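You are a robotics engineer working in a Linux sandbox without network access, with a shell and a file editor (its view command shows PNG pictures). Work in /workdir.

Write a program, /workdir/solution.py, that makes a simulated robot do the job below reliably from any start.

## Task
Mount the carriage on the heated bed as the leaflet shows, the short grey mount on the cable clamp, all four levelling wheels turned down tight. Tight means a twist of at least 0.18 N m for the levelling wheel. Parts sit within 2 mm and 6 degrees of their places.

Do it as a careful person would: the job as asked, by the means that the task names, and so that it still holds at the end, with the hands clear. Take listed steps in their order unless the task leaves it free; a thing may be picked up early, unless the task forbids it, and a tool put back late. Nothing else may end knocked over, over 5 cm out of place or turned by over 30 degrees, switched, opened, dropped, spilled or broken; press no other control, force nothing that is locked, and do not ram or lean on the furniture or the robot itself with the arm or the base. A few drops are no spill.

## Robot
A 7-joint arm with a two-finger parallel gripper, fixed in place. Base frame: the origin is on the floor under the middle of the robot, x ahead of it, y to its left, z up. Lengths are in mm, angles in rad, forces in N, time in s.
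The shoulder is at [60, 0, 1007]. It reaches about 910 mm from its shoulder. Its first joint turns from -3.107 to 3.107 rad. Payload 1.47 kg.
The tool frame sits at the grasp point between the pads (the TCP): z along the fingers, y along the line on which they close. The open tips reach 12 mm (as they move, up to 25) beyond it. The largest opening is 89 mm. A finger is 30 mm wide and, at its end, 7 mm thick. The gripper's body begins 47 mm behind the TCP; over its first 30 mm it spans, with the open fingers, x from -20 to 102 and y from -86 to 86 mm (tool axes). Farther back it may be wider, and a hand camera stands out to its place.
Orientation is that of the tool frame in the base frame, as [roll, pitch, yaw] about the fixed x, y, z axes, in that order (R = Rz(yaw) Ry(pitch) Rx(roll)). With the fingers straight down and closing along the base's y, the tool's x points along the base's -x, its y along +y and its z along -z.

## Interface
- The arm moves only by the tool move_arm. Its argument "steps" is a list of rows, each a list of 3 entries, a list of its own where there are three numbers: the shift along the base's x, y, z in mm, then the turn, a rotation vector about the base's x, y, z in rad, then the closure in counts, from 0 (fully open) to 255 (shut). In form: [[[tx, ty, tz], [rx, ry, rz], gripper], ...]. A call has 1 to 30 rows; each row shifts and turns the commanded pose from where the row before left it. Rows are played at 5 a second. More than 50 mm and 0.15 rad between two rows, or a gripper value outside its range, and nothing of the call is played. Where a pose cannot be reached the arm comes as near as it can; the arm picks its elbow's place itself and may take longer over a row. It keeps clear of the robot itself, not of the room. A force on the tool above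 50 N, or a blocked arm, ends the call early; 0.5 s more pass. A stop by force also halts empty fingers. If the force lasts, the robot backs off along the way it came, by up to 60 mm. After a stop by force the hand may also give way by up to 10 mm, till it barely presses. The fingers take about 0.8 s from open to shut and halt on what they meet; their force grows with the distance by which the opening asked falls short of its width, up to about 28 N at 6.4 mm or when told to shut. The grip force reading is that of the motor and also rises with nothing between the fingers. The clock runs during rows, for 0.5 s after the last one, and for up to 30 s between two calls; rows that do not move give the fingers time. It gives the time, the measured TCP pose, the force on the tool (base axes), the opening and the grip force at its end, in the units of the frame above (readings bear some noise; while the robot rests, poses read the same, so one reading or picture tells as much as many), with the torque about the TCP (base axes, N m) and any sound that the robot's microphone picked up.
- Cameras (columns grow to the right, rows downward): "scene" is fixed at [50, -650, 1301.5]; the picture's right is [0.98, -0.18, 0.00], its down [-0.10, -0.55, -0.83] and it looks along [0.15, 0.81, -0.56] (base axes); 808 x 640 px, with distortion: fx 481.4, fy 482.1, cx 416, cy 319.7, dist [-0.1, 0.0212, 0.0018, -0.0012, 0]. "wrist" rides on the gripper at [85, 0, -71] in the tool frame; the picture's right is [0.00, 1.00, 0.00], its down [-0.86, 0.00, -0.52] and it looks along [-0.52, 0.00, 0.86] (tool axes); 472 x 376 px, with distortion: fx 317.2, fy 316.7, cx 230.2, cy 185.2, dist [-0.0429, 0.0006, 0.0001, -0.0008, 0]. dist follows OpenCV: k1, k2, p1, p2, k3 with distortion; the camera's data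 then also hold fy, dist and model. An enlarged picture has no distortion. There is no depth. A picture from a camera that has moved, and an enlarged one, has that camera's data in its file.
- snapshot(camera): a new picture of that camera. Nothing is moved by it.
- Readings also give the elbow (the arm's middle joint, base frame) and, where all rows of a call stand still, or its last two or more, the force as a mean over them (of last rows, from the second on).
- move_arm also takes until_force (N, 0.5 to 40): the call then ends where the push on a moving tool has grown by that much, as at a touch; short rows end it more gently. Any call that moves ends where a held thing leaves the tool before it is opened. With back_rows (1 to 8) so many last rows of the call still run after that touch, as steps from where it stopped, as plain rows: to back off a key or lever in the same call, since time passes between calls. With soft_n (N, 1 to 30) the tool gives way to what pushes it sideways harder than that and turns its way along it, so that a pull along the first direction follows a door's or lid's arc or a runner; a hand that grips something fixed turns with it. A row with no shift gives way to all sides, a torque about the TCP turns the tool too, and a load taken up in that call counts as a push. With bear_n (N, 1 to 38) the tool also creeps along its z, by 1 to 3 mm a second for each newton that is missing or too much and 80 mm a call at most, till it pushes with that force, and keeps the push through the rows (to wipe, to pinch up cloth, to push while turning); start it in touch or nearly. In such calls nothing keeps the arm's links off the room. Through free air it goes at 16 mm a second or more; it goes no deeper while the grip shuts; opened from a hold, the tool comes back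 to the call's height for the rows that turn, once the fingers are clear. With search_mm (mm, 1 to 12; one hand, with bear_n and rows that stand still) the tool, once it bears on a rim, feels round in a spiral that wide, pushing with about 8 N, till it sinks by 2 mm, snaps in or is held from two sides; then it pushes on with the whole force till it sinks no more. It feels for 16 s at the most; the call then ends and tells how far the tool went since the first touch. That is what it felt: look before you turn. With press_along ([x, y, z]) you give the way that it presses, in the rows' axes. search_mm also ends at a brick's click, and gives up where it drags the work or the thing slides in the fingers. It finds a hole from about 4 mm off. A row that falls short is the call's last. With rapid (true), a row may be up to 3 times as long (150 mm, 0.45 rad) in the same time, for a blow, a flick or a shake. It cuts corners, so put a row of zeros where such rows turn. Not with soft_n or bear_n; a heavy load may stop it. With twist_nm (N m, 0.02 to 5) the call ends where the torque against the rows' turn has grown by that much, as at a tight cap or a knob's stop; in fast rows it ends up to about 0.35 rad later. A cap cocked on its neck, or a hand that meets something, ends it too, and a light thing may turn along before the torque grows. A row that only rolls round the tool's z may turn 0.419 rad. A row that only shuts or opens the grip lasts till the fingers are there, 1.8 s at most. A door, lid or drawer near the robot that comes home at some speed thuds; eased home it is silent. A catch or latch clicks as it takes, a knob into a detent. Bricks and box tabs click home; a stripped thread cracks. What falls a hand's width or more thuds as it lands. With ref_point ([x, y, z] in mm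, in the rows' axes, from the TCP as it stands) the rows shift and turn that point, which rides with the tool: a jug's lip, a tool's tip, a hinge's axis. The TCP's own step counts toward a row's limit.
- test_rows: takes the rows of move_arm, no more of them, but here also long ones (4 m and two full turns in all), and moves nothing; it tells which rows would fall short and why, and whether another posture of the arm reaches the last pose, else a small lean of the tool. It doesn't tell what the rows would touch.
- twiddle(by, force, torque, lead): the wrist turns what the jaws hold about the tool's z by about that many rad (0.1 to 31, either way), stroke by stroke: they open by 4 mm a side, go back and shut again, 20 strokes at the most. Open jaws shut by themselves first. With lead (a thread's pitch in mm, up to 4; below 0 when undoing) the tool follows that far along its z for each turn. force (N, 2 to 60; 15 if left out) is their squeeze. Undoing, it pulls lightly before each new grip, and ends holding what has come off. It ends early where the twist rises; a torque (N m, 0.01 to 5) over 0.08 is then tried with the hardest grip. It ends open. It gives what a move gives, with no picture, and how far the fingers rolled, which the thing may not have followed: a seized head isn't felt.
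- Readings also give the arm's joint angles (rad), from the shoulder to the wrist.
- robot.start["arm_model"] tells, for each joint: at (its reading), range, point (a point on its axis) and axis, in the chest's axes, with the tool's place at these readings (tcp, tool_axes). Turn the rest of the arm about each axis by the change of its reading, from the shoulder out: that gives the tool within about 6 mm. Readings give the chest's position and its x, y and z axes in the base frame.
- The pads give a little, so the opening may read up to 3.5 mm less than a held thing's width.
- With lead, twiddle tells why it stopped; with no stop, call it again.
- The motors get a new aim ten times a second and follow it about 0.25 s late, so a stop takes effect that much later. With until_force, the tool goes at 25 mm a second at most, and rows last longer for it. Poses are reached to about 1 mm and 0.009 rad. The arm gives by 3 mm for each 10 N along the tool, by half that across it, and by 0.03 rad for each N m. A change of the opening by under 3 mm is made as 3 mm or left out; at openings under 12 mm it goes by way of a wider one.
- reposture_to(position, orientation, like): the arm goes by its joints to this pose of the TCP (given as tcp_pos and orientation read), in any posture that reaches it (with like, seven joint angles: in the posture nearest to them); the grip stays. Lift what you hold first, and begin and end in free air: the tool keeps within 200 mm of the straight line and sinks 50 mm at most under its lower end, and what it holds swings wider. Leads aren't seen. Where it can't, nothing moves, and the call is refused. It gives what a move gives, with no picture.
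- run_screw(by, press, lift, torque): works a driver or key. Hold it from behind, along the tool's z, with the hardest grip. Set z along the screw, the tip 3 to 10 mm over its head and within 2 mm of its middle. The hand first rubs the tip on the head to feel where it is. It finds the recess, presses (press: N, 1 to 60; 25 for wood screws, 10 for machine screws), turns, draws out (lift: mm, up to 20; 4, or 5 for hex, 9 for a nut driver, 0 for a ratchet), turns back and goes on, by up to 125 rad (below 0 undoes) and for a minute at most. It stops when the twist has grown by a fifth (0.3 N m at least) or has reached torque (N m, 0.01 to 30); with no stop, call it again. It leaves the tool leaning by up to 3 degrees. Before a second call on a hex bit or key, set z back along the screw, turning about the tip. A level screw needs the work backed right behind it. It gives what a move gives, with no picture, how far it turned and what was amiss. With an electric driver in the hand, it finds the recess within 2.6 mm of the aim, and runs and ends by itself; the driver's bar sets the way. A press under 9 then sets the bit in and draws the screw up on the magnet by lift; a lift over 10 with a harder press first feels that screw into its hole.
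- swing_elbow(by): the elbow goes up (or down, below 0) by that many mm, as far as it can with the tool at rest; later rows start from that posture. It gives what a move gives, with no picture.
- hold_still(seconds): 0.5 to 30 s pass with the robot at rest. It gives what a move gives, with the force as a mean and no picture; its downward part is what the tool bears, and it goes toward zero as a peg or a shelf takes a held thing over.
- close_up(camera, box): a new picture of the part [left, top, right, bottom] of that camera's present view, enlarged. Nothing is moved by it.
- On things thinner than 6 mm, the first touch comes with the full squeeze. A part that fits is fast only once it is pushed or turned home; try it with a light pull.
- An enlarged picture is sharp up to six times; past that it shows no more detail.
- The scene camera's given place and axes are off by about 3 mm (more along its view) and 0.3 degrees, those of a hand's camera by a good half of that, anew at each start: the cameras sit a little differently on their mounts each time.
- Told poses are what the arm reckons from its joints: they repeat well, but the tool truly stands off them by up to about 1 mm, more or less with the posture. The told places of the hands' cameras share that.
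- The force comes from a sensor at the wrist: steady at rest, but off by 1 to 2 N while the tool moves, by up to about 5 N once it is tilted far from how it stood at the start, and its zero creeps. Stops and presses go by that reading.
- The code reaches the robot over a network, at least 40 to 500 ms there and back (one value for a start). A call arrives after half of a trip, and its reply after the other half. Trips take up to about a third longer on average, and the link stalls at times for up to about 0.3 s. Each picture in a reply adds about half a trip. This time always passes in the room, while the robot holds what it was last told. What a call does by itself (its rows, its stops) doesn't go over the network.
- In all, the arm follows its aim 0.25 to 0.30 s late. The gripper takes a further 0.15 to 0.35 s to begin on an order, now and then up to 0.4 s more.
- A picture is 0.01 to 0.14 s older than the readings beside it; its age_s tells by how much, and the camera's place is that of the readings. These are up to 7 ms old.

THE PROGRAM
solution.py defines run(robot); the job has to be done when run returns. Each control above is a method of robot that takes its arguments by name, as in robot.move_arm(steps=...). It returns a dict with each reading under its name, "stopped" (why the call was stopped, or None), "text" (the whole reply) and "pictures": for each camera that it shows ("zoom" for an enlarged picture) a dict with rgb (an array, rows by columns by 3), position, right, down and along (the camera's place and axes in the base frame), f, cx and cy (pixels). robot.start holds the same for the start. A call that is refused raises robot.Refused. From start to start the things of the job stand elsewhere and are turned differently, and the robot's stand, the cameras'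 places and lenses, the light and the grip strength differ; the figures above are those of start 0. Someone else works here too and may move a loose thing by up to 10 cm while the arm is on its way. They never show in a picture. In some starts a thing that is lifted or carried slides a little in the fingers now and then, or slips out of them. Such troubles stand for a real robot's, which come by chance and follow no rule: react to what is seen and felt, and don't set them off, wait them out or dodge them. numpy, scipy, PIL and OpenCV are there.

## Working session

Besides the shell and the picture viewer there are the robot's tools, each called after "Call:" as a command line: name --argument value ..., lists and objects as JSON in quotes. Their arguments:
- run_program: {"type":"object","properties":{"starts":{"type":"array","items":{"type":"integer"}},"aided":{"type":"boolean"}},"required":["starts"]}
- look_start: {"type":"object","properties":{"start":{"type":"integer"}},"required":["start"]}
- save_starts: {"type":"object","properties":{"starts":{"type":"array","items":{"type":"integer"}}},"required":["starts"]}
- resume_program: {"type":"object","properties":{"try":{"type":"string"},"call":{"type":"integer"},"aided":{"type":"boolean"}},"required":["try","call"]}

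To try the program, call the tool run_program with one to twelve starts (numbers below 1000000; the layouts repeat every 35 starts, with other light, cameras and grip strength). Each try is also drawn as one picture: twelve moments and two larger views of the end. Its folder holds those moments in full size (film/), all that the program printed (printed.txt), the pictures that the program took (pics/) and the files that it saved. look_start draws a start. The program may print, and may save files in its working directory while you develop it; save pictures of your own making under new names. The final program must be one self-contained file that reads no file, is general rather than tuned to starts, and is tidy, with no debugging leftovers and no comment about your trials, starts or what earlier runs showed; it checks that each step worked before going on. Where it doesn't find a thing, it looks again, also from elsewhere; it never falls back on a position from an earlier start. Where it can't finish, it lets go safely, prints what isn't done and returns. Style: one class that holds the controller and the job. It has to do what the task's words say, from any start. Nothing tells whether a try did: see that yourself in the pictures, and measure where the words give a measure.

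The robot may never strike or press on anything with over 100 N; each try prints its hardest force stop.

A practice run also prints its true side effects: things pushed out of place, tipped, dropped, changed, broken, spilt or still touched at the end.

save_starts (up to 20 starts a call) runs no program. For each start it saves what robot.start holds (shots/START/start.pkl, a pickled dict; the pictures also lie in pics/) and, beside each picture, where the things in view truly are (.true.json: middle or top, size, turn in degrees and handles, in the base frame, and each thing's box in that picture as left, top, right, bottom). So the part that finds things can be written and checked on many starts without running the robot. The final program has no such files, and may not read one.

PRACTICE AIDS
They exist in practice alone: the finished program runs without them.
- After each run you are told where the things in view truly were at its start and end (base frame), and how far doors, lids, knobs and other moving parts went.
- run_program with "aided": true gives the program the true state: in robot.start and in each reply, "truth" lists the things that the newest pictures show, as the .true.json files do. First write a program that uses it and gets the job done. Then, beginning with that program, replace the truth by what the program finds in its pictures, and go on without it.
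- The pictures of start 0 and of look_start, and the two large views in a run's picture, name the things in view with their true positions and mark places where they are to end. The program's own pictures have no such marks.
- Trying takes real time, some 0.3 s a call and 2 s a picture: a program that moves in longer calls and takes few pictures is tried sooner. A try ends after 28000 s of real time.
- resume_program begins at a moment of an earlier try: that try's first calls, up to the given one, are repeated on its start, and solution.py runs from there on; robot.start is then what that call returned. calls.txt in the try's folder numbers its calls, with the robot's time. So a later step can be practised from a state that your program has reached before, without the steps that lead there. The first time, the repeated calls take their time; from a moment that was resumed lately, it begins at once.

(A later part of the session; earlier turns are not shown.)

```bash
cd /workdir && sed -n 1,420p src/c_job.py
```

```text
# ---------------------------------------------------------------- the robot and its job

STEPS = [(CLAMP, SCREWS[0]), (SHORT_MOUNT, SCREWS[0] + (0, 0, 3)), *[(TALL_MOUNT, screw) for screw in SCREWS[1:]],
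         (CARRIAGE, np.array([0.0, 0, 18])), *[(WHEEL, screw + (0, 0, 21)) for screw in SCREWS]]
TIGHT = 0.18
FULL_OPENING = 88.8
SHUT = 255
STILL = (np.zeros(3), np.zeros(3))
USUAL_BED_HEIGHT = 750.0
STROKE_END = 2.5
HAND_POINTS = np.array([(x, side * y, z) for side in (-1, 1) for x, y, z in (
    (-20, 86, -47), (20, 86, -47), (-20, 55, 5), (20, 55, 5), (-45, 60, -90), (45, 60, -90),
    (108, 28, -47), (120, 28, -80), (-60, 50, -160), (60, 50, -160))], float)


class BedAssembler:
    """The arm's controller and the job. A step that goes wrong raises RuntimeError and is tried anew."""

    def __init__(self, robot):
        self.robot = robot
        self.troubles = (RuntimeError, robot.Refused)
        self.state = robot.start
        self.closure = 0
        self.shoulder = np.array(robot.start["arm_model"]["point"][0][:2], float)
        self.wrist = view_of(robot.start["pictures"]["wrist"])
        self.camera = inv(self.tool) @ self.wrist.eye
        self.bed = self.wood = self.leaflet = None
        self.placed = []        # mounted parts, with their poses on the bed
        self.sighted = []       # places where loose parts seem to lie, the likeliest first
        self.vacated = []       # places on the bench from which parts were taken
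        self.failed_grips = []
        self.held = self.grasp = self.held_width = None

    # ------------------------------------------------------------ arm

    @property
    def tool(self):
        return frame(self.state["tcp_pos"], Rotation.from_euler("xyz", self.state["orientation"]).as_rotvec())

    @property
    def bench(self):
        return self.bed[2, 3] - BENCH_BELOW_BED

    @property
    def assembly(self):
        return [] if self.bed is None else [(BED, self.bed)] + [(thing, self.bed @ seat) for thing, seat in self.placed]

    def play(self, rows, **guards):
        """Plays (shift, turn) rows; tells whether a guard stopped them."""
        steps = [[list(map(float, shift)), list(map(float, turn)), self.closure] for shift, turn in rows]
        for first in range(0, len(steps), 30):
            self.state = self.robot.move_arm(steps=steps[first:first + 30], **guards)
            if self.held and self.state["opening"] < self.held_width - 4:
                raise RuntimeError(f"the {self.held.name} slipped out of the fingers")
            if self.state["stopped"]:
                if not guards:
                    raise RuntimeError(self.state["stopped"])
                return True
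        return False

    def set_opening(self, opening):
        closure = int(np.clip(round((FULL_OPENING - opening) / 0.35), 0, SHUT)) if opening else SHUT
        if closure != self.closure:
            self.closure = closure
            self.play([STILL] * 3)

    def bearing(self, place):
        return np.arctan2(place[1] - self.shoulder[1], place[0] - self.shoulder[0])

    def last_joint(self, pose):
        """The angle of the last joint at this pose, with the elbow up."""
        return wrap(np.pi + self.bearing(pose[:3, 3]) - yaw_of(pose))

    def path(self, start, goal, step=40.0):
        """Poses on the straight way to a goal; the hand turns the way that its last joint allows."""
        spin = (wrap(self.bearing(goal[:3, 3]) - self.bearing(start[:3, 3]))
                + self.last_joint(start) - self.last_joint(goal))
        if length(turn_between(start, goal)) < 0.1 and length(goal[:2, 3] - start[:2, 3]) < 30:
            spin = wrap(spin)
        tilt, shift = turn_between(level((0, 0, 0), spin) @ start, goal), goal[:3, 3] - start[:3, 3]
        count = int(max(length(shift) / step, (abs(spin) + length(tilt)) / 0.14)) + 1
        poses = []
        for share in np.linspace(0, 1, count + 1):
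            pose = level((0, 0, 0), (share - 1) * spin) @ frame(turn=share * tilt) @ level((0, 0, 0), spin) @ start
            pose[:3, 3] = start[:3, 3] + share * shift
            poses.append(pose)
        return poses

    def follow(self, poses, rest=2, **guards):
        rows = [(b[:3, 3] - a[:3, 3], turn_between(a, b)) for a, b in zip(poses, poses[1:])]
        return self.play(rows + [STILL] * rest, **guards)

    def move(self, goal, step=40.0, rest=2, **guards):
        return self.follow(self.path(self.tool, goal, step), rest, **guards)

    def settle(self, goal, points, within):
        """Nudges the hand until these points of the tool frame stand over their goals."""
        for _ in range(8):
            errors = carry(goal, points) - carry(self.tool, points)
            if length(errors[:, :2]).max() < within:
                break
            turn = turn_between(self.tool, goal) * (length(turn_between(self.tool, goal)) > 0.006)
            shift = errors.mean(0) - np.cross(turn, carry(self.tool, points).mean(0) - self.tool[:3, 3])
            self.play([(0.5 * shift, 0.6 * turn), STILL])
            within += 0.05

    def headroom(self, pose):
        """How far the hand keeps from the leaflet at this pose."""
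        if self.leaflet is None:
            return np.inf
        foot, half = self.leaflet
        points = HAND_POINTS if self.held is None else np.vstack([HAND_POINTS, carry(self.grasp, self.held.hull)])
        x, y, z = carry(inv(foot) @ pose, points).T
        return np.max([z * LEAFLET_LEAN - y, np.abs(x) - half, z - LEAFLET_HEIGHT], 0).min()

    def travel(self, goal):
        """Goes to a pose over everything that stands on the bench, and round the leaflet."""
        points = [(x, y, 26) for x in (-15, 15) for y in (-25, 25)]
        if self.held:
            points = np.vstack([points, carry(self.grasp, self.held.hull)])
        hang = max(np.max(-np.asarray(points) @ pose[2, :3]) for pose in (self.tool, goal))
        safe = self.bed[2, 3] + (55 if CARRIAGE in [thing for thing, _ in self.placed] else 43) + hang
        start, end = (lifted(pose, max(0.0, safe - pose[2, 3])) for pose in (self.tool, goal))
        routes = [[start, end]]
        for way in (-30, -80):
            hub = carry(self.bed, (0, way, max(start[2, 3], end[2, 3]) - self.bed[2, 3]))
            routes.append([start] + [frame(hub - pose[:3, 3]) @ pose for pose in (start, end)] + [end])
        paths = []
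        for route in routes:
            stops = [self.tool] + route + [goal]
            paths.append(stops[:1] + [pose for a, b in zip(stops, stops[1:]) if not np.allclose(a, b)
                                      for pose in self.path(a, b)[1:]])
        enough = min(20.0, self.headroom(self.tool) - 1, self.headroom(goal) - 1)
        self.follow(max(paths, key=lambda poses: min(enough, min(map(self.headroom, poses)))))
        if length(self.tool[:3, 3] - goal[:3, 3]) > 6 or length(turn_between(self.tool, goal)) > 0.06:
            raise RuntimeError("the arm fell short of its goal")

    def reposture(self, goal):
        """Goes to a pose in free air and arrives there with the elbow up."""
        place = goal[:3, 3]
        self.state = self.robot.reposture_to(
            position=place.tolist(), orientation=Rotation.from_matrix(goal[:3, :3]).as_euler("xyz").tolist(),
            like=[float(self.bearing(place)), 0.0, 0.0, 1.9, 0.0, 1.2, float(self.last_joint(goal))])
        self.play([STILL] * 2)

    def raise_elbow(self):
        """Undoes the sideways drift of the elbow, high over the near side of the bed."""
        if abs(self.state["joint angles"][2]) > 0.7:
            place = carry(self.bed, (0, -60, 190))
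            self.travel(hand(place, self.easy_yaw(place)))
            self.reposture(self.tool)

    def ease(self, pose):
        """How comfortable a tool pose is: below 0 it is ruled out."""
        joint = abs(self.last_joint(pose))
        return min((2.8 - joint) * 100, self.headroom(pose) - 8, 30.0)

    def easy_yaw(self, place, joint=None):
        """A comfortable yaw at a place, with the last joint near a given angle or else near its present one."""
        joint = self.last_joint(self.tool) if joint is None else joint
        poses = [hand(place, self.bearing(place) + np.pi - angle) for angle in np.arange(-2.5, 2.51, 0.1)]
        return yaw_of(max(poses, key=lambda pose: self.ease(pose) - abs(self.last_joint(pose) - joint)))

    # ------------------------------------------------------------ looking

    def look(self, points=None, margin=1.0):
        """A picture from the hand's camera, enlarged round these points if there are any."""
        self.wrist.eye = self.tool @ self.camera
        if points is None:
            picture = self.robot.snapshot(camera="wrist")["pictures"]["wrist"]
        else:
            size, pixels = self.wrist.size, project(self.wrist, points)
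            half = size * np.clip(((np.ptp(pixels, axis=0) * margin + 12) / size).max(), 1 / 6, 0.97) / 2
            middle = np.clip((pixels.min(0) + pixels.max(0)) / 2, half, size - half)
            limits = [int(value) for value in np.r_[middle - half, middle + half].round()]
            picture = self.robot.close_up(camera="wrist", box=limits)["pictures"]["zoom"]
        view = view_of(picture, [(finger_shape(self.state["opening"]), self.tool)] + self.assembly)
        view.eye = self.wrist.eye
        return view

    def viewpoint(self, place, yaw, distance):
        """The tool pose from which the camera looks at a place from that far."""
        pose = hand((0, 0, 0), yaw)
        return frame(place - carry(pose @ self.camera, (0, 0, distance))) @ pose

    def face(self, place, distance):
        self.travel(self.viewpoint(place, self.easy_yaw(place + (0, 0, distance - 110)), distance))

    def find_bed(self):
        """Finds the bed from the start's pictures, else from further places round the robot."""
        start, pictures = self.tool, self.robot.start["pictures"]
        views = [view_of(pictures["scene"]), view_of(pictures["wrist"], [(finger_shape(self.state["opening"]), start)])]
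        high = max(start[2, 3], self.robot.start["chest position"][2] + 40)
        self.set_opening(12)
        for sweep in (0.0, -0.6, 0.6, -1.2, 1.2, -1.8):
            for rough, _ in [guess for view in views for guess in spot_beds(view, USUAL_BED_HEIGHT)[:2]]:
                if self.confirm_bed(rough[:3, 3], high):
                    return
            bearing = self.bearing(start[:3, 3]) + sweep
            place = np.r_[self.shoulder + 400 * np.array([np.cos(bearing), np.sin(bearing)]), high + 60]
            self.reposture(hand(place, bearing - 0.5))
            views = [self.look(), view_of(self.robot.snapshot(camera="scene")["pictures"]["scene"])]
        raise RuntimeError("the heated bed was not found")

    def confirm_bed(self, place, high):
        if not 300 < length(place[:2] - self.shoulder) < 850:
            return False
        goal = self.viewpoint(place, self.bearing(place) - 0.7, 250)
        self.reposture(lifted(goal, high - goal[2, 3]))
        view = self.look()
        for _, bed in spot_beds(view, place[2])[:2]:
            bed, _ = fit(view, BED, bed, (20, 20, 20, 1e-4, 1e-4, 0.2), (14, 9, 6, 4, 3))
            close = self.look(carry(bed, BED.hull))
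            bed, quality = fit(close, BED, bed, (9, 9, 9, 1e-4, 1e-4, 0.1), (5, 3, 2, 1.5))
            bed = turn_by_mark(close, bed)
            if quality > 0.5 and bed is not None:
                self.bed, self.wood = bed, wood_tone(view.rgb)
                return True
        return False

    def survey(self, offset=(0, 0)):
        """Looks over the bench from above and notes where loose parts seem to lie."""
        self.set_opening(12)
        facing, views = yaw_of(self.bed) + np.pi / 2, []
        for x, y in ((130, -150), (130, 60), (-170, 60), (-170, -150)):
            place = carry(self.bed, (x + offset[0], y + offset[1], 290))
            place[:2] = self.shoulder + (place[:2] - self.shoulder) * np.clip(
                length(place[:2] - self.shoulder), 280, 700) / length(place[:2] - self.shoulder)
            self.travel(hand(place, min(facing, self.bearing(place) - 0.4)))
            views.append(self.look())
        self.leaflet = self.leaflet or spot_leaflet(views, self.bed, self.wood)
        entries = []
        for view in views:
            ground = colours(view.rgb, self.wood)["wood"] | silhouette(view, view.screens[1:])
            for thing in (CLAMP, SHORT_MOUNT, TALL_MOUNT, CARRIAGE, WHEEL):
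                for place, patch, misfit in spot_parts(view, thing, self.wood, self.bench):
                    reach = 22 if thing is CARRIAGE else 3
                    merit = ground[grown(patch, reach + 6) & ~grown(patch, reach)].mean() + 0.5 * (thing is CARRIAGE)
                    if merit > 0.5 and length(place[:2] - self.shoulder) < 870 and self.before_leaflet(place):
                        entries.append((merit - misfit - 0.7 * self.near_bed(place, 0), thing, place))
        self.sighted = [entry[1:] for entry in sorted(entries, key=lambda entry: -entry[0])]
        self.log("survey", [(round(float(m), 2), t.name[:5], *p[:2].round().astype(int).tolist()) for m, t, p in sorted(entries, key=lambda entry: -entry[0])])

    def near_bed(self, place, margin):
        return np.abs(carry(inv(self.bed), place)[:2]).max() < BOARD + margin

    def before_leaflet(self, place):
        if self.leaflet is None:
            return True
        x, y, _ = carry(inv(self.leaflet[0]), place)
        return y < 5 or abs(x) > self.leaflet[1] + max(0.0, y)

    def calibrate(self):
        """Measures the bed and the camera's mount from four sides, and their height by a light touch."""
        views, middle = [], self.bed[:3, 3]
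        for side in (0.5, 2.0, 3.6, 5.4):
            goal = self.viewpoint(middle, self.bearing(middle) - side, 230)
            self.travel(lifted(goal, max(0.0, 20 - self.headroom(goal)) / LEAFLET_LEAN))
            for corner in rim(BED.solids[0], 1):
                views.append(self.look(carry(self.bed, 0.9 * corner + 22 * circle(8))))
        self.bed, mount = calibrate(views, self.bed)
        self.camera = self.camera @ mount
        self.set_opening(8)
        place = self.bed[:3, 3] + (0, 0, finger_reach(8))
        touch = hand(place, self.easy_yaw(place))
        self.travel(lifted(touch, 10))
        if not self.move(lifted(touch, -8), 1.5, 0, until_force=2.5):
            raise RuntimeError("the bed is not where the pictures show it")
        self.play([STILL] * 2)
        error = self.tool[2, 3] - place[2]
        self.bed = lifted(self.bed, error)
        self.camera = frame((0, 0, -error)) @ self.camera
        self.log("bed", self.bed[:3, 3], yaw_of(self.bed), "camera", self.camera[:3, 3], mount[:3, 3], error)

    def track_bed(self, place):
        """Measures the bed anew round one of its places, as it has some play in its holder."""
        view = self.look(carry(self.bed, place * (1, 1, 0) + (55 if place[0] else 130) * circle(8)))
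        if self.held:
            view.screens.append((self.held, self.tool @ self.grasp))
        view.screens = [screen for screen in view.screens if screen[0] is not BED]
        bed, quality = fit(view, BED, self.bed, (2, 2, 0.05, 1e-4, 1e-4, 0.02), (4, 3, 2, 1.2, 0.7))
        self.log("track", carry(bed, place) - carry(self.bed, place), float(yaw_of(bed)) * 57.3, quality)
        if quality > 0.5:
            self.bed = level(bed[:3, 3], yaw_of(bed))

    def measure(self, thing, place):
        """The pose of the loose part nearest to a place, or None, and the wide view that shows it."""
        wide = self.look()
        spots = spot_parts(wide, thing, self.wood, self.bench)
        for spot, patch, _ in sorted(spots, key=lambda spot: length(spot[0] - place) + 60 * spot[2])[:3]:
            if not self.before_leaflet(spot):
                continue
            floors = {self.bench}
            if self.near_bed(spot, 50):
                ray = np.array([on_plane(wide, middle_of(patch), self.bench + thing.middle[2] + rise) for rise in range(60)])
                heights = surface_under(self.assembly, ray, self.bench)
                floors |= set(heights[np.abs(heights - self.bench - np.arange(60)) < 4])
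                if thing is CARRIAGE:
                    floors |= {self.bed[2, 3] + 18, self.bed[2, 3] + SCREW_TOP}
            trials = [trial for floor in floors for trial in resting_poses(wide, thing, patch, floor)]
            best = max(trials, key=lambda trial: trial[0])
            if best[0] < 0.4:
                continue
            close = self.look(carry(best[1], thing.hull), 1.5)
            found = []
            for score, pose in trials:
                if score > best[0] - 0.2:
                    flat = abs(np.sin(2 * lean_of(pose))) < 0.01
                    for loose in [True] * (not flat or self.near_bed(spot, length(thing.hull).max())) + [False] * flat:
                        spread = (5, 5, 5, 0.25, 0.25, 0.2) if loose else (5, 5, 0.4, 1e-3, 1e-3, 0.2)
                        fitted, quality = best_fit(close, thing, phases_of(thing, pose), spread, spans=(4, 3, 2, 1.2, 0.7, 0.7))
                        found.append((quality + 0.5 * score - 0.08 * loose + 0.04 * (lean_of(pose) < 0.01), quality, fitted))
            _, quality, pose = max(found, key=lambda entry: entry[0])
            share = colour_share(close, thing, pose, self.wood)
            self.log("measure", thing.name, pose[:3, 3], "lean", lean_of(pose), "q", quality, "share", share, "score", best[0],
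                     [(round(float(f[0]), 2), round(float(lean_of(f[2])), 2)) for f in sorted(found, key=lambda e: -e[0])[:4]])
            if quality > 0.5 and share > 0.55:
                return pose, wide
        return None, wide

    def locate(self, thing):
        """Brings the camera over a loose part of this kind; gives its pose and the view."""
        self.set_opening(12)
        self.raise_elbow()
        for offset in ((0, 0), (-70, 40), (80, -40), None):
            for _ in range(8):
                place = next((place for kind, place in self.sighted if kind is thing), None)
                if place is None:
                    break
                self.sighted = [entry for entry in self.sighted if entry[0] is not thing or length(entry[1] - place) > 18]
                self.face(place, 270 if thing is CARRIAGE else 210)
                pose, view = self.measure(thing, place)
                if pose is not None:
                    middle = carry(pose, thing.middle)
                    self.sighted = [(thing, middle)] + [entry for entry in self.sighted if length(entry[1] - middle) > 18]
                    if length(middle - place) > 40:
                        self.sighted.append((thing, place))
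                    return pose, view
            if offset is not None:
                self.survey(offset)
        raise LookupError(f"no loose {thing.name} was found")

    def height_on(self, thing, place):
        """How far above its seat a part sits on its screws; infinite if it is not seen there."""
        self.track_bed(place)
        seat, clear = self.bed @ frame(place), SCREW_TOP - place[2]
        view = self.look(np.vstack([carry(lifted(seat, rise), thing.hull) for rise in (0, clear / 2)]), 1.2)
        poses = [pose for rise in np.arange(0, clear, 3) for pose in phases_of(thing, lifted(seat, rise))]
        pose, quality = best_fit(view, thing, poses, (0.5, 0.5, 3, 0.01, 0.01, 0.1))
        offset = carry(inv(seat), pose[:3, 3])
        share = colour_share(view, thing, pose, self.wood)
        self.log("height", thing.name, offset, turn_between(seat, pose), quality, share)
        good = quality > 0.5 and share > 0.55 and length(offset[:2]) < 2 and lean_of(pose) < 0.08
        return offset[2] if good else np.inf

    # ------------------------------------------------------------ handling

    def obstacles(self, view, thing, pose):
        """Points on top of all that stands near a part and is higher than its foot."""
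        middle = carry(pose, thing.middle)
        rgb, seen, points = plan_view(view, level((*middle[:2], self.bench)), 100, 2.0)
        own = sample(silhouette(view, [(thing, pose)], grow=3).astype(np.float32), project(view, points)) > 0
        clutter = opened(~colours(rgb, self.wood)["wood"] & seen & ~own, 3).ravel()
        points = points.reshape(-1, 3)
        points[:, 2] = np.maximum(surface_under(self.assembly, points, self.bench), self.bench + 13 * clutter)
        return points[points[:, 2] > carry(pose, thing.hull)[:, 2].min() + 2.5]

    def room(self, goal, opening, obstacles):
        """How far the fingers keep from the obstacles and, if they lean, from the bench."""
        fingers, local = finger_shape(opening), carry(inv(goal), obstacles)
        gaps = [(np.abs(local - solid.centre) - solid.half).max(1).min(initial=20.0) for solid in fingers.solids]
        lowest = carry(goal, fingers.hull)[:, 2].min() - self.bench
        return min(gaps + [lowest if lowest < 0 else 20.0])

    def upright_grips(self, thing, pose):
        """Tool poses that take a part from above, as it is to be mounted."""
        if lean_of(pose) < 0.08:
            pose = level(pose[:3, 3], yaw_of(pose))
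        yaws = np.arange(0, 2 * np.pi, 0.1) if thing.round else np.array([0, np.pi]) + (thing is CARRIAGE) * np.pi / 2
        return [pose @ hand(thing.grip + (0, 0, finger_reach(thing.width)), yaw) for yaw in yaws]

    def righting_grips(self, thing, pose, width):
        """Tool poses that take a fallen part near a corner of the pads, its top toward the camera."""
        top, flat = pose[:3, 2], lean_of(pose) > 2.9
        if not thing.round:
            top = np.cross(pose[:3, 0], (0, 0, 1)) * np.sign(np.cross(pose[:3, 0], (0, 0, 1)) @ top + 1e-9)
        turns = np.arange(0, 2 * np.pi, 0.2) if flat and thing.round else [0.0]
        if flat and not thing.round or thing in (SHORT_MOUNT, TALL_MOUNT) and lean_of(pose) > 1.3:
            turns = [0.0, np.pi]
        tilt = 0.45 if thing is WHEEL else 0.15
        side = 9.0 if thing is WHEEL and lean_of(pose) > 2.3 else -7.0
        middle = carry(pose, thing.middle)
        height = middle[2] - carry(pose, thing.hull)[:, 2].min()
        depth = min(8.0, (height - 1.2 - (15 - side) * np.sin(tilt)) / np.cos(tilt))
        return [hand(middle, np.arctan2(-top[1], -top[0]) + turn) @ frame(turn=(0, -tilt, 0))
                @ frame((-side, 0, depth - finger_reach(width))) for turn in turns]

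    def pick(self, thing):
        """Takes a loose part; tells whether it is held upright."""
        pose, view = self.locate(thing)
        upright = lean_of(pose) < 0.55
        width = thing.width if upright or thing.round else np.ptp(thing.hull[:, 0])
        obstacles = self.obstacles(view, thing, pose)

        def merit(goal):
            room = min(self.room(goal, width + thing.gap, obstacles), 8.0)
            again = sum(length(turn_between(goal, failed)) < 0.5 for failed in self.failed_grips)
            turn = abs(self.last_joint(goal) - self.last_joint(self.tool))
            return min(self.ease(goal), 10 + 2.5 * room) + 0.1 * self.ease(goal) - 0.3 * turn - 8 * again

        goal = max(self.upright_grips(thing, pose) if upright else self.righting_grips(thing, pose, width), key=merit)
        tight = self.room(goal, width + thing.gap, obstacles) < 2
        self.set_opening(width + (min(thing.gap, 6.0) if tight else thing.gap))
        self.travel(goal @ frame((0, 0, -75 if thing is CARRIAGE else -35)))
        seen, quality = fit(self.look(carry(pose, thing.hull), 1.4), thing, pose, (3, 3, 0.3, 0.005, 0.005, 0.1))
        self.log("again", seen[:3, 3] - pose[:3, 3], quality, "headroom", self.headroom(goal), "j7", self.last_joint(goal), "room", self.room(goal, width + thing.gap, obstacles))
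        if quality < 0.45:
            raise RuntimeError(f"the {thing.name} is no longer where it was")
```

```bash
cd /workdir && sed -n 421,1000p src/c_job.py
```

```text
        shift = frame(carry(seen, thing.middle) - carry(pose, thing.middle))
        goal = (shift if thing.round else seen @ inv(pose)) @ goal
        above = goal @ frame((0, 0, -2 * thing.middle[2] - 3))
        self.move(above, rest=0)
        self.settle(above, np.array([[0, 0, 25.0]]), 0.7)
        self.failed_grips.append(goal)
        if self.move(frame(goal[:3, 3] - above[:3, 3]) @ self.tool, 4, 0, until_force=4):
            if length(self.tool[:3, 3] - goal[:3, 3]) > 3:
                raise RuntimeError(f"the fingers met something on their way to the {thing.name}")
        self.set_opening(0)
        self.log("gripped", self.state["opening"], self.state["gripper_force"], self.state["force"])
        if not -4.5 < self.state["opening"] - width < 2:
            raise RuntimeError(f"the fingers missed the {thing.name}")
        view = self.look(carry(seen, thing.hull), 1.4)
        pose, quality = fit(view, thing, seen, (3, 3, 0.3, 0.005, 0.005, 0.1))
        self.log("in hand", (inv(self.tool) @ pose)[:3, 3], quality)
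        if quality < 0.4:
            raise RuntimeError(f"the {thing.name} is not seen in the fingers")
        self.failed_grips.pop()
        self.sighted.pop(0)
        if not self.near_bed(pose[:3, 3], 10):
            self.vacated.append((carry(pose, thing.middle), self.tool))
        self.held, self.grasp, self.held_width = thing, inv(self.tool) @ pose, self.state["opening"]
        return upright

    def check_grasp(self):
        """Measures the held part anew, since it may have slid in the fingers; gives the view."""
        thing, axes = self.held, self.tool[:3, :3]
        pose = self.tool @ self.grasp
        view = self.look(carry(pose, thing.hull), 1.7)
        seen, quality = fit(view, thing, pose, (1, 1, 0.1, 0.003, 0.003, 0.02), axes=axes)
        moved = length(carry(seen, thing.hull) - carry(pose, thing.hull)).max()
        self.log("grasp", self.state["opening"], "moved", moved, quality)
        if moved > 0.5 or quality < 0.6:
            middle = carry(pose, thing.middle)
            poses = [frame(middle + axes @ (x, 0, z), axes @ (0, tilt, 0)) @ frame(-middle) @ pose
                     for x in (-4, 0, 4) for z in (-2, 2, 6) for tilt in (-0.25, 0, 0.25)]
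            seen, quality = best_fit(view, thing, poses + [pose], (6, 0.5, 6, 0.01, 0.3, 0.2), axes=axes)
            seen, quality = best_fit(view, thing, phases_of(thing, seen), (3, 0.5, 3, 0.01, 0.1, 0.1), axes=axes)
            self.log("SLID", axes.T @ (seen[:3, 3] - pose[:3, 3]), axes.T @ turn_between(pose, seen), quality)
        if quality < 0.45:
            raise RuntimeError(f"the {thing.name} is not seen in the fingers")
        self.grasp = inv(self.tool) @ seen
        return view

    def aim(self, thing, seat):
        """The tool pose that brings the held part to its seat."""
        if thing.round:
            yaw = self.easy_yaw(seat[:3, 3] + (0, 0, 28), -STROKE_END if thing is WHEEL else None)
            return level(seat[:3, 3], yaw - yaw_of(inv(self.grasp))) @ inv(self.grasp)
        turns = (0, np.pi) if thing is CARRIAGE else (0,)
        return max((seat @ level((0, 0, 0), turn) @ inv(self.grasp) for turn in turns),
                   key=lambda goal: self.ease(goal) - abs(self.last_joint(goal) - self.last_joint(self.tool)))

    def put(self, thing, place):
        """Threads the held part on its screws, lowers it as far as it goes and lets go of it."""
        clear = SCREW_TOP - place[2]
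        hover = clear + (28 if thing is WHEEL else 14)
        seat = inv(self.bed) @ self.aim(thing, self.bed @ frame(place)) @ self.grasp
        self.travel(lifted(self.bed @ seat @ inv(self.grasp), hover))
        for nudge in ((0, 0), (0, 0), (1.3, 0), (-1.3, 0), (0, 1.3), (0, -1.3), (2.6, 0), (-2.6, 0)):
            self.track_bed(place)
            view = self.check_grasp()
            target = self.bed @ seat
            if thing.round:
                view.screens = [view.screens[0], (thing, self.tool @ self.grasp)]
                screw = self.bed @ frame(place * (1, 1, 0))
                seen, quality = fit(view, SCREW, screw, (1, 1, 0.05, 1e-4, 1e-4, 1e-4), (1.5, 1, 0.6, 0.4))
                self.log("screw", (seen - screw)[:3, 3], quality)
                if quality > 0.7:
                    target = frame((seen - screw)[:3, 3]) @ target
            goal = target @ inv(self.grasp) @ frame((*nudge, 0))
            if lean_of(goal) < np.pi - 0.3:
                raise RuntimeError(f"the {thing.name} has tipped in the fingers")
            self.move(lifted(goal, clear + 3), rest=0)
            self.settle(lifted(goal, clear + 3), carry(self.grasp, thing.holes), 0.4)
            self.log("settled", (self.tool @ self.grasp - goal @ self.grasp)[:3, 3])
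            stopped = self.move(lifted(self.tool, goal[2, 3] - 1.5 - self.tool[2, 3]), 2, 0, until_force=5)
            self.log("lowered", self.tool[:3, 3] - goal[:3, 3], self.state["force"], stopped)
            if thing is WHEEL and self.start_thread(target):
                return
            if thing is not WHEEL and self.tool[2, 3] - goal[2, 3] < (clear - 12 if thing.round else 4):
                self.let_go()
                return self.move(lifted(self.tool, 75 if thing is CARRIAGE else 35))
            self.move(lifted(goal, hover))
        raise RuntimeError(f"the {thing.name} does not go on its screw")

    def let_go(self):
        self.held = None
        self.set_opening(self.state["opening"] + 9)

    def set_down(self, tilt=None):
        """Puts the held part on a free place of the bench; with a tilt, the hand leans back to stand it up."""
        thing, middle = self.held, carry(self.grasp, self.held.middle)
        places = [place for place, _ in self.vacated[::-1]]
        if tilt or not places:
            places += [carry(self.bed, (x, y, 0)) for x, y in ((-150, -60), (150, -60), (0, -150), (-150, 40), (150, 40))]
        others = [place for _, place in self.sighted]
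        goals = []
        for place in places:
            poses = [hand((0, 0, 0), self.bearing(place) + np.pi + turn) @ frame(turn=(0, tilt or 0.0, 0))
                     for turn in np.arange(-1.2, 1.3, 0.3)]
            if not tilt and self.vacated:
                poses = [self.vacated[-1][1]]
            for pose in poses:
                pose = frame(place - carry(pose, middle)) @ pose
                lowest = carry(pose, np.vstack([carry(self.grasp, thing.hull), (-15, 0, 25), (15, 0, 25)]))[:, 2].min()
                goals.append(lifted(pose, self.bench - lowest))

        def merit(goal):
            spine = carry(goal, [(0, 0, z) for z in range(-200, 30, 20)])
            bed = np.abs(carry(inv(self.bed), spine)[:, :2]).max(1).min() - BOARD - 15
            free = min([length(place[:2] - carry(goal, middle)[:2]) - 40 for place in others], default=30)
            reach = 60 - abs(length(goal[:2, 3] - self.shoulder) - 600) / 3
            return min(self.ease(goal), bed, free, reach) - 3 * abs(self.last_joint(goal))

        goal = max(goals, key=merit) if tilt else goals[0]
        self.travel(lifted(goal, 20))
        self.move(lifted(goal, -3), 2, 0, until_force=3)
        self.sighted.insert(0, (thing, carry(self.tool, middle)))
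        self.let_go()
        self.move(self.tool @ frame((0, 0, -35)), 10)

    # ------------------------------------------------------------ wheels

    def turn_about(self, centre, angle, step, rest=2, **guards):
        """Turns the hand clockwise about an upright axis while it follows the thread."""
        turns = np.linspace(0, angle, int(abs(angle) / step) + 2)
        return self.follow([frame(centre) @ level((0, 0, -PITCH * turn / (2 * np.pi)), -turn) @ frame(-centre) @ self.tool
                            for turn in turns], rest, **guards)

    def sweep(self, way):
        """How far the hand can turn on the spot, clockwise (way 1) or back (way -1)."""
        angles = np.arange(0, max(0.0, STROKE_END - way * self.last_joint(self.tool)) + 0.01, 0.1)
        free = [self.headroom(self.tool @ level((0, 0, 0), way * angle)) > 8 for angle in angles]
        return angles[max(0, (free + [False]).index(False) - 1)]

    def start_thread(self, seat):
        """Turns the held wheel on to its screw under a light push; tells whether it took."""
        centre, angle = seat[:3, 3], self.sweep(1)
        self.turn_about(centre, angle, 0.14, bear_n=3.0, twist_nm=0.12)
        self.play([STILL] * 2)
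        depth = self.bed[2, 3] + SCREW_TOP - (self.tool @ self.grasp)[2, 3]
        self.log("thread", angle, "depth", depth, self.state["force"], self.state["ft_torque"])
        if depth > 2.0:
            self.held = None
            return True
        self.turn_about(centre, -self.sweep(-1), 0.14)
        return False

    def regrip_wheel(self, place, height):
        """Lets go of a wheel on its screw, turns back and takes it anew; gives its height over its seat."""
        self.set_opening(WHEEL.width + 9)
        seat = self.bed @ frame(place)
        tips = finger_reach(WHEEL.width) + 5
        goal = hand(seat[:3, 3] + (0, 0, height + tips), yaw_of(self.tool))
        back = [goal @ level((0, 0, 0), -turn) for turn in np.linspace(0, self.sweep(-1), 15)]
        self.follow(self.path(self.tool, goal, 8) + back[1:])
        view = self.look(carry(lifted(seat, height), WHEEL.hull), 1.3)
        pose, quality = best_fit(view, WHEEL, phases_of(WHEEL, lifted(seat, height)), (2, 2, 2, 0.02, 0.02, 0.1))
        self.log("wheel", pose[:3, 3] - seat[:3, 3], lean_of(pose), quality, self.state["joint angles"])
        if quality < 0.5 or lean_of(pose) > 0.1:
            raise RuntimeError("the levelling wheel does not sit on its screw")
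        self.bed = frame((pose - seat)[:3, 3] * (1, 1, 0)) @ self.bed
        self.settle(hand(pose[:3, 3] + (0, 0, tips), yaw_of(self.tool)), np.zeros((1, 3)), 0.7)
        self.set_opening(0)
        if abs(self.state["opening"] - WHEEL.width) > 3:
            raise RuntimeError("the fingers missed the levelling wheel")
        return pose[2, 3] - seat[2, 3]

    def pull_tight(self):
        """Turns on in small steps until the twist is well over what is asked, or the pads slip; tells whether it is tight."""
        twists, slack = [], self.state["ft_torque"][2] * 0
        while self.sweep(1) > 0.05 and len(twists) < 30:
            self.turn_about(self.tool[:3, 3], 0.1, 0.06, 1)
            twists.append(self.state["ft_torque"][2] - slack)
            over = sum(twist > TIGHT + 0.03 for twist in twists)
            if min(twists[-2:]) > TIGHT + 0.08 and over >= 2 or over >= 5:
                self.log("TIGHT", np.array(twists))
                return True
        self.log("not yet tight", np.array(twists))
        return False

    def tighten(self, place, height):
        """Turns a wheel that sits on its screw down, stroke by stroke, until it is tight."""
        for _ in range(18):
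            height = self.regrip_wheel(place, height)
            start = self.last_joint(self.tool)
            stopped = self.turn_about(self.tool[:3, 3], self.sweep(1), 0.4, twist_nm=0.1)
            height = max(0.0, height - PITCH * (self.last_joint(self.tool) - start) / (2 * np.pi))
            if (stopped or self.state["ft_torque"][2] > 0.08) and self.pull_tight():
                self.set_opening(WHEEL.width + 9)
                return self.move(lifted(self.tool, 35))
        raise RuntimeError("the levelling wheel does not get tight")

    # ------------------------------------------------------------ the job

    def recover(self):
        """Empties and frees the hand after a mishap."""
        thing, self.held = self.held, None
        self.play([STILL] * 4)
        if thing and self.state["opening"] > self.held_width - 4:
            self.held = thing
            return self.set_down()
        if thing:
            below = carry(self.tool @ self.grasp, thing.middle)
            self.sighted.insert(0, (thing, np.r_[below[:2], self.bench + thing.middle[2]]))
        elif self.closure == SHUT:
            self.let_go()
        self.move(lifted(self.tool, max(0.0, self.bed[2, 3] + 85 - self.tool[2, 3])), 20)

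    def attempt(self, thing, place, first):
        """One go at a step; a later one starts with a look at what is on the screws already."""
        height = np.inf
        if not first and self.near_bed(self.tool[:3, 3], 40):
            self.face(carry(self.bed, place), 260 if thing is CARRIAGE else 190)
            height = self.height_on(thing, place)
        if height > (SCREW_TOP - place[2] - 1 if thing is WHEEL else 2):
            for _ in range(4):
                if self.pick(thing):
                    break
                self.set_down(1.0)
            else:
                raise RuntimeError(f"the {thing.name} does not stay upright")
            self.put(thing, place)
            height = (self.tool @ self.grasp)[2, 3] - self.bed[2, 3] - place[2]
        elif thing is WHEEL:
            self.set_opening(WHEEL.width + 9)
            above = carry(self.bed, place + (0, 0, height + finger_reach(WHEEL.width) + 20))
            self.travel(hand(above, self.easy_yaw(above)))
        if thing is WHEEL:
            self.tighten(place, height)
        if abs(self.height_on(thing, place)) > 2:
            self.sighted.insert(0, (thing, carry(self.bed, place + thing.middle)))
            raise RuntimeError(f"the {thing.name} is not down on its seat")

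    def install(self, thing, place):
        self.failed_grips, troubled = [], False
        for _ in range(10):
            try:
                if troubled:
                    self.recover()
                self.attempt(thing, place, not troubled)
                return self.placed.append((thing, frame(place)))
            except self.troubles as trouble:
                print(f"Trying again: {trouble}")
                troubled = True
        raise RuntimeError(f"the {thing.name} could not be mounted")

    def withdraw(self):
        """Leaves the hand empty and clear of the work."""
        for _ in range(2):
            try:
                if self.bed is not None:
                    self.recover()
                    place = carry(self.bed, (0, -60, 220))
                    self.travel(hand(place, self.easy_yaw(place)))
                return
            except self.troubles as trouble:
                print(f"While withdrawing: {trouble}")

    def log(self, *words):
        pass

    def run(self):
        try:
            self.find_bed()
            self.survey()
            self.calibrate()
            for thing, place in STEPS:
                self.install(thing, place)
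            print("The carriage is mounted and all four wheels are tight.")
        except (*self.troubles, LookupError) as trouble:
            left = ", ".join(thing.name for thing, _ in STEPS[len(self.placed):])
            print(f"Stopped: {trouble}. Not mounted: {left}.")
        self.withdraw()


def run(robot):
    BedAssembler(robot).run()
```

Call:
run_program --starts '[7,2,3]'

```text
start 7: the program ran to its end; ended at 49 s after 44 calls; force stops 0; side effects: none; picture: runs/012_start7/film.png
truly, at the start (base frame, mm): cable clamp middle [558.0, 49.0, 746.0], turned -58.0 degrees; short bed mount middle [679.0, 286.0, 747.0], turned 157.0 degrees; tall bed mount middle [200.0, 431.0, 749.0], turned -24.0 degrees; tall bed mount middle [383.0, 404.0, 749.0], turned -102.0 degrees; tall bed mount middle [273.0, 385.0, 749.0], turned -139.0 degrees; bed carriage middle [615.0, 193.0, 751.0], turned 132.0 degrees; levelling wheel middle [254.0, 447.0, 746.0], turned -134.0 degrees; levelling wheel middle [507.0, 102.0, 746.0], turned -62.0 degrees; levelling wheel middle [362.0, 470.0, 746.0], turned 21.0 degrees; levelling wheel middle [593.0, 466.0, 746.0], turned 99.0 degrees; heated bed middle [481.0, 339.0, 766.0], turned -45.0 degrees
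truly, at the end (base frame, mm): cable clamp middle [558.0, 49.0, 746.0], turned -58.0 degrees; short bed mount middle [679.0, 286.0, 747.0], turned 157.0 degrees; tall bed mount middle [200.0, 431.0, 749.0], turned -24.0 degrees; tall bed mount middle [383.0, 404.0, 749.0], turned -102.0 degrees; tall bed mount middle [273.0, 385.0, 749.0], turned -139.0 degrees; bed carriage middle [615.0, 193.0, 751.0], turned 132.0 degrees; levelling wheel middle [254.0, 447.0, 746.0], turned -134.0 degrees; levelling wheel middle [507.0, 102.0, 746.0], turned -62.0 degrees; levelling wheel middle [362.0, 470.0, 746.0], turned 21.0 degrees; levelling wheel middle [593.0, 466.0, 746.0], turned 99.0 degrees; folded teal t-shirt middle [758.0, -23.0, 771.0], turned -44.0 degrees; folded teal t-shirt middle [761.0, -14.0, 750.0], turned -46.0 degrees; heated bed middle [481.0, 339.0, 766.0], turned -45.0 degrees; blue t-shirt middle [952.0, 155.0, 765.0], its own corners (two of the hem, then the upper outer ends) [[892.0, 94.0, 742.0], [974.0, 130.0, 754.0], [865.0, 210.0, 741.0], [993.0, 92.0, 741.0]], the middle of its top edge [937.0, 264.0, 743.0], 19% lying open
  16.3 #13 survey [(0.93, 'tall ', 385, 402), (0.91, 'tall ', 385, 403), (0.9, 'level', 594, 467), (0.9, 'level', 508, 100), (0.9, 'tall ', 275, 384), (0.89, 'level', 256, 446), (0.88, 'level', 597, 464), (0.86, 'short', 681, 284), (0.86, 'level', 363, 468), (0.85, 'tall ', 202, 430), (0.82, 'cable', 557, 46), (0.79, 'carri', 614, 190), (0.77, 'short', 681, 285), (0.75, 'short', 684, 283), (0.48, 'level', 360, 465), (0.44, 'short', 774, 115), (0.34, 'short', 812, 87), (0.28, 'carri', 605, 204), (0.25, 'short', 432, 298), (0.24, 'short', 705, 63), (0.19, 'tall ', 359, 463), (0.18, 'carri', 599, 217), (0.17, 'carri', 708,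 -72), (0.05, 'carri', 777, 35), (-0.02, 'short', 897, -2), (-0.07, 'short', 425, 303), (-0.07, 'tall ', 595, 464), (-0.08, 'short', 884, 110), (-0.18, 'tall ', 593, 465), (-0.22, 'tall ', 255, 445), (-0.22, 'short', 463, 243), (-0.25, 'tall ', 507, 100), (-0.53, 'tall ', 363, 468), (-0.53, 'short', 512, 413), (-0.55, 'short', 456, 272), (-0.75, 'short', 912, 96), (-0.76, 'short', 693, -95)]
  38.5 #37 bed [481.11 338.78 753.92] -0.79 camera [ 84.8    0.55 -72.44] [ 0.04 -0.24 -0.19] 1.9
Traceback (most recent call last):
  File "solution.py", line 1326, in run
    job.run()
    ~~~~~~~^^
  File "solution.py", line 1288, in run
    self.install(thing, place)
    ~~~~~~~~~~~~^^^^^^^^^^^^^^
  File "solution.py", line 1260, in install
    self.attempt(thing, place, not troubled)
    ~~~~~~~~~~~~^^^^^^^^^^^^^^^^^^^^^^^^^^^^
  File "solution.py", line 1237, in attempt
    if self.pick(thing):
       ~~~~~~~~~^^^^^^^
  File "solution.py", line 999, in pick
    pose, view = self.locate(thing)
                 ~~~~~~~~~~~^^^^^^^
  File "solution.py", line 931, in locate
    pose, view = self.measure(thing, place)
                 ~~~~~~~~~~~~^^^^^^^^^^^^^^
  File "solution.py", line 908, in measure
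    for loose in [True] * (not flat or self.near_bed(spot, length(thing.hull).max())) + [False] * flat:
                 ~~~~~~~^~~~~~~~~~~~~~~~~~~~~~~~~~~~~~~~~~~~~~~~~~~~~~~~~~~~~~~~~~~~~
TypeError: can't multiply sequence by non-int of type 'numpy.bool'

start 2: the program ran to its end; ended at 42 s after 41 calls; force stops 0; side effects: none; picture: runs/012_start2/film.png
truly, at the start (base frame, mm): cable clamp middle [495.0, 108.0, 746.0], turned -100.0 degrees; short bed mount middle [382.0, 474.0, 747.0], turned -153.0 degrees; tall bed mount middle [296.0, 356.0, 749.0], turned -20.0 degrees; tall bed mount middle [416.0, 160.0, 749.0], turned -156.0 degrees; tall bed mount middle [432.0, 202.0, 749.0], turned 108.0 degrees; bed carriage middle [696.0, 158.0, 751.0], turned 57.0 degrees; levelling wheel middle [483.0, 620.0, 746.0], turned 28.0 degrees; levelling wheel middle [298.0, 277.0, 746.0], turned -126.0 degrees; levelling wheel middle [470.0, 456.0, 746.0], turned -125.0 degrees; levelling wheel middle [392.0, 538.0, 746.0], turned 110.0 degrees; stepper driver middle [111.0, 658.0, 757.0], turned -45.0 degrees; memory stick middle [149.0, 694.0, 763.0], turned -45.0 degrees; stepper driver middle [87.0, 682.0, 757.0], turned -45.0 degrees; relay middle [123.0, 720.0, 760.0], turned -45.0 degrees
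truly, at the end (base frame, mm): cable clamp middle [495.0, 108.0, 746.0], turned -100.0 degrees; short bed mount middle [382.0, 474.0, 747.0], turned -153.0 degrees; tall bed mount middle [296.0, 356.0, 749.0], turned -20.0 degrees; tall bed mount middle [416.0, 160.0, 749.0], turned -156.0 degrees; tall bed mount middle [432.0, 202.0, 749.0], turned 108.0 degrees; bed carriage middle [696.0, 158.0, 751.0], turned 57.0 degrees; levelling wheel middle [483.0, 620.0, 746.0], turned 28.0 degrees; levelling wheel middle [298.0, 277.0, 746.0], turned -126.0 degrees; levelling wheel middle [470.0, 456.0, 746.0], turned -125.0 degrees; levelling wheel middle [392.0, 538.0, 746.0], turned 110.0 degrees; heated bed middle [516.0, 304.0, 766.0], turned -45.0 degrees; folded teal t-shirt middle [794.0, -59.0, 771.0], turned -44.0 degrees; folded teal t-shirt middle [797.0, -50.0, 750.0], turned -46.0 degrees
  15.2 #13 survey [(0.99, 'short', 381, 477), (0.93, 'level', 393, 542), (0.91, 'level', 483, 624), (0.9, 'level', 471, 458), (0.9, 'level', 299, 278), (0.88, 'level', 391, 541), (0.88, 'cable', 496, 109), (0.85, 'tall ', 297, 359), (0.84, 'tall ', 417, 160), (0.84, 'short', 383, 478), (0.84, 'tall ', 433, 203), (0.78, 'short', 703, 76), (0.71, 'carri', 697, 155), (0.55, 'carri', 731, -107), (0.4, 'carri', 904, 42), (0.3, 'carri', 701, 170), (0.25, 'tall ', 478, 447), (0.18, 'short', 466, 266), (0.18, 'short', 467, 258), (0.11, 'short', 466, 266), (0.04, 'cable', 494, 124), (0.03, 'tall ', 392, 540), (0.01, 'short', 521, 367), (-0.01, 'short', 775, 189), (-0.11, 'carri', 815, -4), (-0.12, 'tall ', 482, 622), (-0.25, 'short', 498, 213), (-0.29, 'tall ', 470, 457), (-0.3, 'short', 546, 381), (-0.34, 'tall ', 391, 540), (-0.36, 'tall ', 298, 278), (-0.44, 'short', 727, -143),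 (-0.54, 'short', 492, 240), (-0.6, 'short', 491, 235), (-0.76, 'short', 806, 27)]
  37.1 #37 bed [515.39 304.8  753.62] -0.79 camera [ 86.25  -0.01 -73.75] [ 0.   -0.8  -0.44] 3.16
Traceback (most recent call last):
  File "solution.py", line 1326, in run
    job.run()
    ~~~~~~~^^
  File "solution.py", line 1288, in run
    self.install(thing, place)
    ~~~~~~~~~~~~^^^^^^^^^^^^^^
  File "solution.py", line 1260, in install
    self.attempt(thing, place, not troubled)
    ~~~~~~~~~~~~^^^^^^^^^^^^^^^^^^^^^^^^^^^^
  File "solution.py", line 1237, in attempt
    if self.pick(thing):
       ~~~~~~~~~^^^^^^^
  File "solution.py", line 999, in pick
    pose, view = self.locate(thing)
                 ~~~~~~~~~~~^^^^^^^
  File "solution.py", line 931, in locate
    pose, view = self.measure(thing, place)
                 ~~~~~~~~~~~~^^^^^^^^^^^^^^
  File "solution.py", line 908, in measure
    for loose in [True] * (not flat or self.near_bed(spot, length(thing.hull).max())) + [False] * flat:
                 ~~~~~~~^~~~~~~~~~~~~~~~~~~~~~~~~~~~~~~~~~~~~~~~~~~~~~~~~~~~~~~~~~~~~
TypeError: can't multiply sequence by non-int of type 'numpy.bool'

start 3: the program ran to its end; ended at 17 s after 11 calls; force stops 0; side effects: none; picture: runs/012_start3/film.png
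truly, at the start (base frame, mm): cable clamp middle [504.0, 62.0, 746.0], turned 175.0 degrees; short bed mount middle [355.0, 264.0, 747.0], turned -174.0 degrees; tall bed mount middle [361.0, 324.0, 749.0], turned 27.0 degrees; tall bed mount middle [485.0, 492.0, 749.0], turned -72.0 degrees; tall bed mount middle [430.0, 397.0, 749.0], turned -142.0 degrees; bed carriage middle [696.0, 48.0, 751.0], turned 74.0 degrees; levelling wheel middle [501.0, 384.0, 746.0], turned -116.0 degrees; levelling wheel middle [277.0, 288.0, 746.0], turned 174.0 degrees; levelling wheel middle [455.0, 333.0, 746.0], turned 137.0 degrees; levelling wheel middle [450.0, 161.0, 746.0], turned 74.0 degrees; stepper driver middle [182.0, 588.0, 757.0], turned -45.0 degrees; memory stick middle [220.0, 623.0, 763.0], turned -45.0 degrees; stepper driver middle [158.0, 612.0, 757.0], turned -45.0 degrees; relay middle [194.0, 649.0, 760.0], turned -45.0 degrees; stepper driver middle [134.0, 636.0, 757.0], turned -45.0 degrees; blue fuse middle [170.0, 672.0, 755.0], turned -45.0 degrees
truly, at the end (base frame, mm): cable clamp middle [504.0, 62.0, 746.0], turned 175.0 degrees; short bed mount middle [355.0, 264.0, 747.0], turned -174.0 degrees; tall bed mount middle [361.0, 324.0, 749.0], turned 27.0 degrees; tall bed mount middle [485.0, 492.0, 749.0], turned -72.0 degrees; tall bed mount middle [430.0, 397.0, 749.0], turned -142.0 degrees; bed carriage middle [696.0, 48.0, 751.0], turned 74.0 degrees; levelling wheel middle [501.0, 384.0, 746.0], turned -116.0 degrees; levelling wheel middle [277.0, 288.0, 746.0], turned 174.0 degrees; levelling wheel middle [455.0, 333.0, 746.0], turned 137.0 degrees; levelling wheel middle [450.0, 161.0, 746.0], turned 74.0 degrees; heated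 bed middle [587.0, 233.0, 766.0], turned -45.0 degrees; leaflet middle [787.0, 395.0, 873.0], turned -45.0 degrees
   # 8 move_arm ['out of reach, approached as far as the arm can: row 6 (row 6: the arm is stretched; short by 28.0 mm and 0.035 rad)']
Stopped: the arm fell short of its goal. Not mounted: cable clamp, short mount, tall mount, tall mount, tall mount, carriage, levelling wheel, levelling wheel, levelling wheel, levelling wheel.
```

```bash
cd /workdir && python3 -c "
import pickle,numpy as np,glob
np.set_printoptions(precision=1,suppress=True,linewidth=200)
s=pickle.load(open('shots/3/start.pkl','rb'))
m=s['arm_model']
for k,v in m.items(): print(k,np.array(v))
P=np.array(m['point']);print(np.linalg.norm(np.diff(P,axis=0),axis=1))
print((P-np.array(m['tcp']))@np.array(m['tool_axes']).T)
import json
for i in range(12):
    fs=glob.glob(f'shots/{i}/pics/*scene*.true.json')+glob.glob(f'shots/{i}/*scene*.true.json')
    t=json.load(open(fs[0]))
    t=t if isinstance(t,list) else t.get('things',t)
    s=pickle.load(open(f'shots/{i}/start.pkl','rb'))
    print(i,s['arm_model']['point'][1],[ (x['name'][:5],round(float(np.hypot(x['middle'][0]-60,x['middle'][1])))) for x in t if 'middle' in x and any(w in x['name'] for w in ('bed','wheel','clamp'))])
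"

```

```text
at [ 1.1 -0.1  0.   1.9  0.   1.4 -2. ]
range [[-3.1  3.1]
 [-2.   2.1]
 [-3.1  3.1]
 [-0.1  3.2]
 [-3.1  3.1]
 [-1.7  3.1]
 [-3.1  3.1]]
point [[ 60.    0.    0. ]
 [ 60.    0.    0. ]
 [ 41.9 -39.8 289.7]
 [ 63.    7.6 297.6]
 [206.  327.8 315. ]
 [206.  327.8 315. ]
 [237.1 397.2 218.1]]
axis [[ 0.   0.   1. ]
 [-0.9  0.4  0. ]
 [-0.1 -0.1  1. ]
 [-0.9  0.4 -0. ]
 [ 0.4  0.9 -0.2]
 [-0.9  0.4 -0. ]
 [ 0.   0.  -1. ]]
slides [False False False False False False False]
tcp [237.2 397.3  68.3]
tool_axes [[-1.  0. -0.]
 [ 0.  1.  0.]
 [ 0.  0. -1.]]
[  0.  293.   52.5 351.1   0.  123.2]
[[ 177.1 -397.4   68. ]
 [ 177.1 -397.4   68. ]
 [ 194.9 -437.2 -221.7]
 [ 173.8 -389.7 -229.6]
 [  30.9  -69.5 -246.7]
 [  30.9  -69.5 -246.7]
 [  -0.    -0.1 -149.8]]
0 [60.0, 0.0, 0.0] []
1 [60.0, 0.0, 0.0] []
2 [60.0, 0.0, 0.0] []
3 [60.0, 0.0, 0.0] []
4 [60.0, 0.0, 0.0] []
5 [60.0, 0.0, 0.0] []
6 [60.0, 0.0, 0.0] []
7 [60.0, 0.0, 0.0] []
8 [60.0, 0.0, 0.0] []
9 [60.0, 0.0, 0.0] []
10 [60.0, 0.0, 0.0] []
11 [60.0, 0.0, 0.0] []
```

```bash
cd /workdir && ls shots/3 shots/3/pics; python3 -c "
import json,glob
f=glob.glob('shots/3/pics/*scene*true*')[0]
print(open(f).read()[:600])"
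```

```text
shots/3:
pics
start.pkl

shots/3/pics:
000_scene.json
000_scene.png
000_scene.true.json
000_wrist.json
000_wrist.png
000_wrist.true.json
{"time_s": 0.0, "things": [{"name": "cable clamp", "centre": [504.0, 62.0, 746.0], "size": [55.0, 18.0, 13.0], "yaw": 175.0, "tilt": 0, "foot_top_z": [740.0, 753.0], "box": [236, 312, 268, 330]}, {"name": "short bed mount", "centre": [355.0, 264.0, 747.0], "size": [16.0, 16.0, 15.0], "yaw": -174.0, "tilt": 0, "foot_top_z": [740.0, 755.0], "box": [355, 382, 367, 396]}, {"name": "tall bed mount", "centre": [361.0, 324.0, 749.0], "size": [16.0, 16.0, 18.0], "yaw": 27.0, "tilt": 0, "foot_top_z": [740.0, 758.0], "box": [361, 414, 373, 431]}, {"name": "tall bed mount", "centre": [485.0, 492.0, 749.0
```

```bash
cd /workdir && python3 -c "
import json,glob,numpy as np
for i in range(12):
    t=json.load(open(f'shots/{i}/pics/000_scene.true.json'))['things']
    print(i,[ (x['name'][:5],round(float(np.hypot(x['centre'][0]-60,x['centre'][1])))) for x in t if 'centre' in x and any(w in x['name'] for w in ('bed','wheel','clamp'))])
"

```

```text
0 [('cable', 488), ('short', 459), ('tall ', 402), ('tall ', 447), ('tall ', 391), ('bed c', 617), ('level', 630), ('level', 538), ('level', 408), ('level', 709)]
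1 [('cable', 479), ('short', 543), ('tall ', 484), ('tall ', 770), ('tall ', 462), ('bed c', 686), ('level', 690), ('level', 545), ('level', 578), ('level', 756)]
2 [('cable', 448), ('short', 573), ('tall ', 427), ('tall ', 390), ('tall ', 423), ('bed c', 655), ('level', 751), ('level', 365), ('level', 613), ('level', 632)]
3 [('cable', 448), ('short', 396), ('tall ', 442), ('tall ', 650), ('tall ', 543), ('bed c', 638), ('level', 585), ('level', 361), ('level', 517), ('level', 422)]
4 [('cable', 428), ('short', 558), ('tall ', 675), ('tall ', 485), ('tall ', 407), ('bed c', 579), ('level', 715), ('level', 619), ('level', 354), ('level', 435), ('heate', 487)]
5 [('cable', 487), ('short', 601), ('tall ', 724), ('tall ', 788), ('tall ', 662), ('bed c', 608), ('level', 650), ('level', 797), ('level', 495), ('level', 532), ('heate', 647)]
6 [('cable', 487), ('short', 471), ('tall ', 509), ('tall ', 381), ('tall ', 589), ('bed c', 701), ('level', 731), ('level', 434), ('level', 720), ('level', 614), ('heate', 537)]
7 [('cable', 500), ('short', 682), ('tall ', 453), ('tall ', 517), ('tall ', 440), ('bed c', 588), ('level', 487), ('level', 458), ('level', 559), ('level', 708), ('heate', 541)]
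8 [('cable', 493), ('short', 828), ('tall ', 663), ('tall ', 429), ('tall ', 733), ('bed c', 676), ('level', 433), ('level', 491), ('level', 561), ('level', 711), ('heate', 588)]
9 [('cable', 403), ('short', 705), ('tall ', 677), ('tall ', 379), ('tall ', 730), ('bed c', 561), ('level', 430), ('level', 505), ('level', 376), ('level', 605)]
10 [('cable', 429), ('short', 703), ('tall ', 733), ('tall ', 412), ('tall ', 606), ('bed c', 572), ('level', 422), ('level', 430), ('level', 671), ('level', 361), ('heate', 561)]
11 [('cable', 658), ('short', 714), ('tall ', 457), ('tall ', 509), ('tall ', 774), ('bed c', 804), ('level', 493), ('level', 453), ('level', 500), ('level', 623), ('heate', 623)]
```

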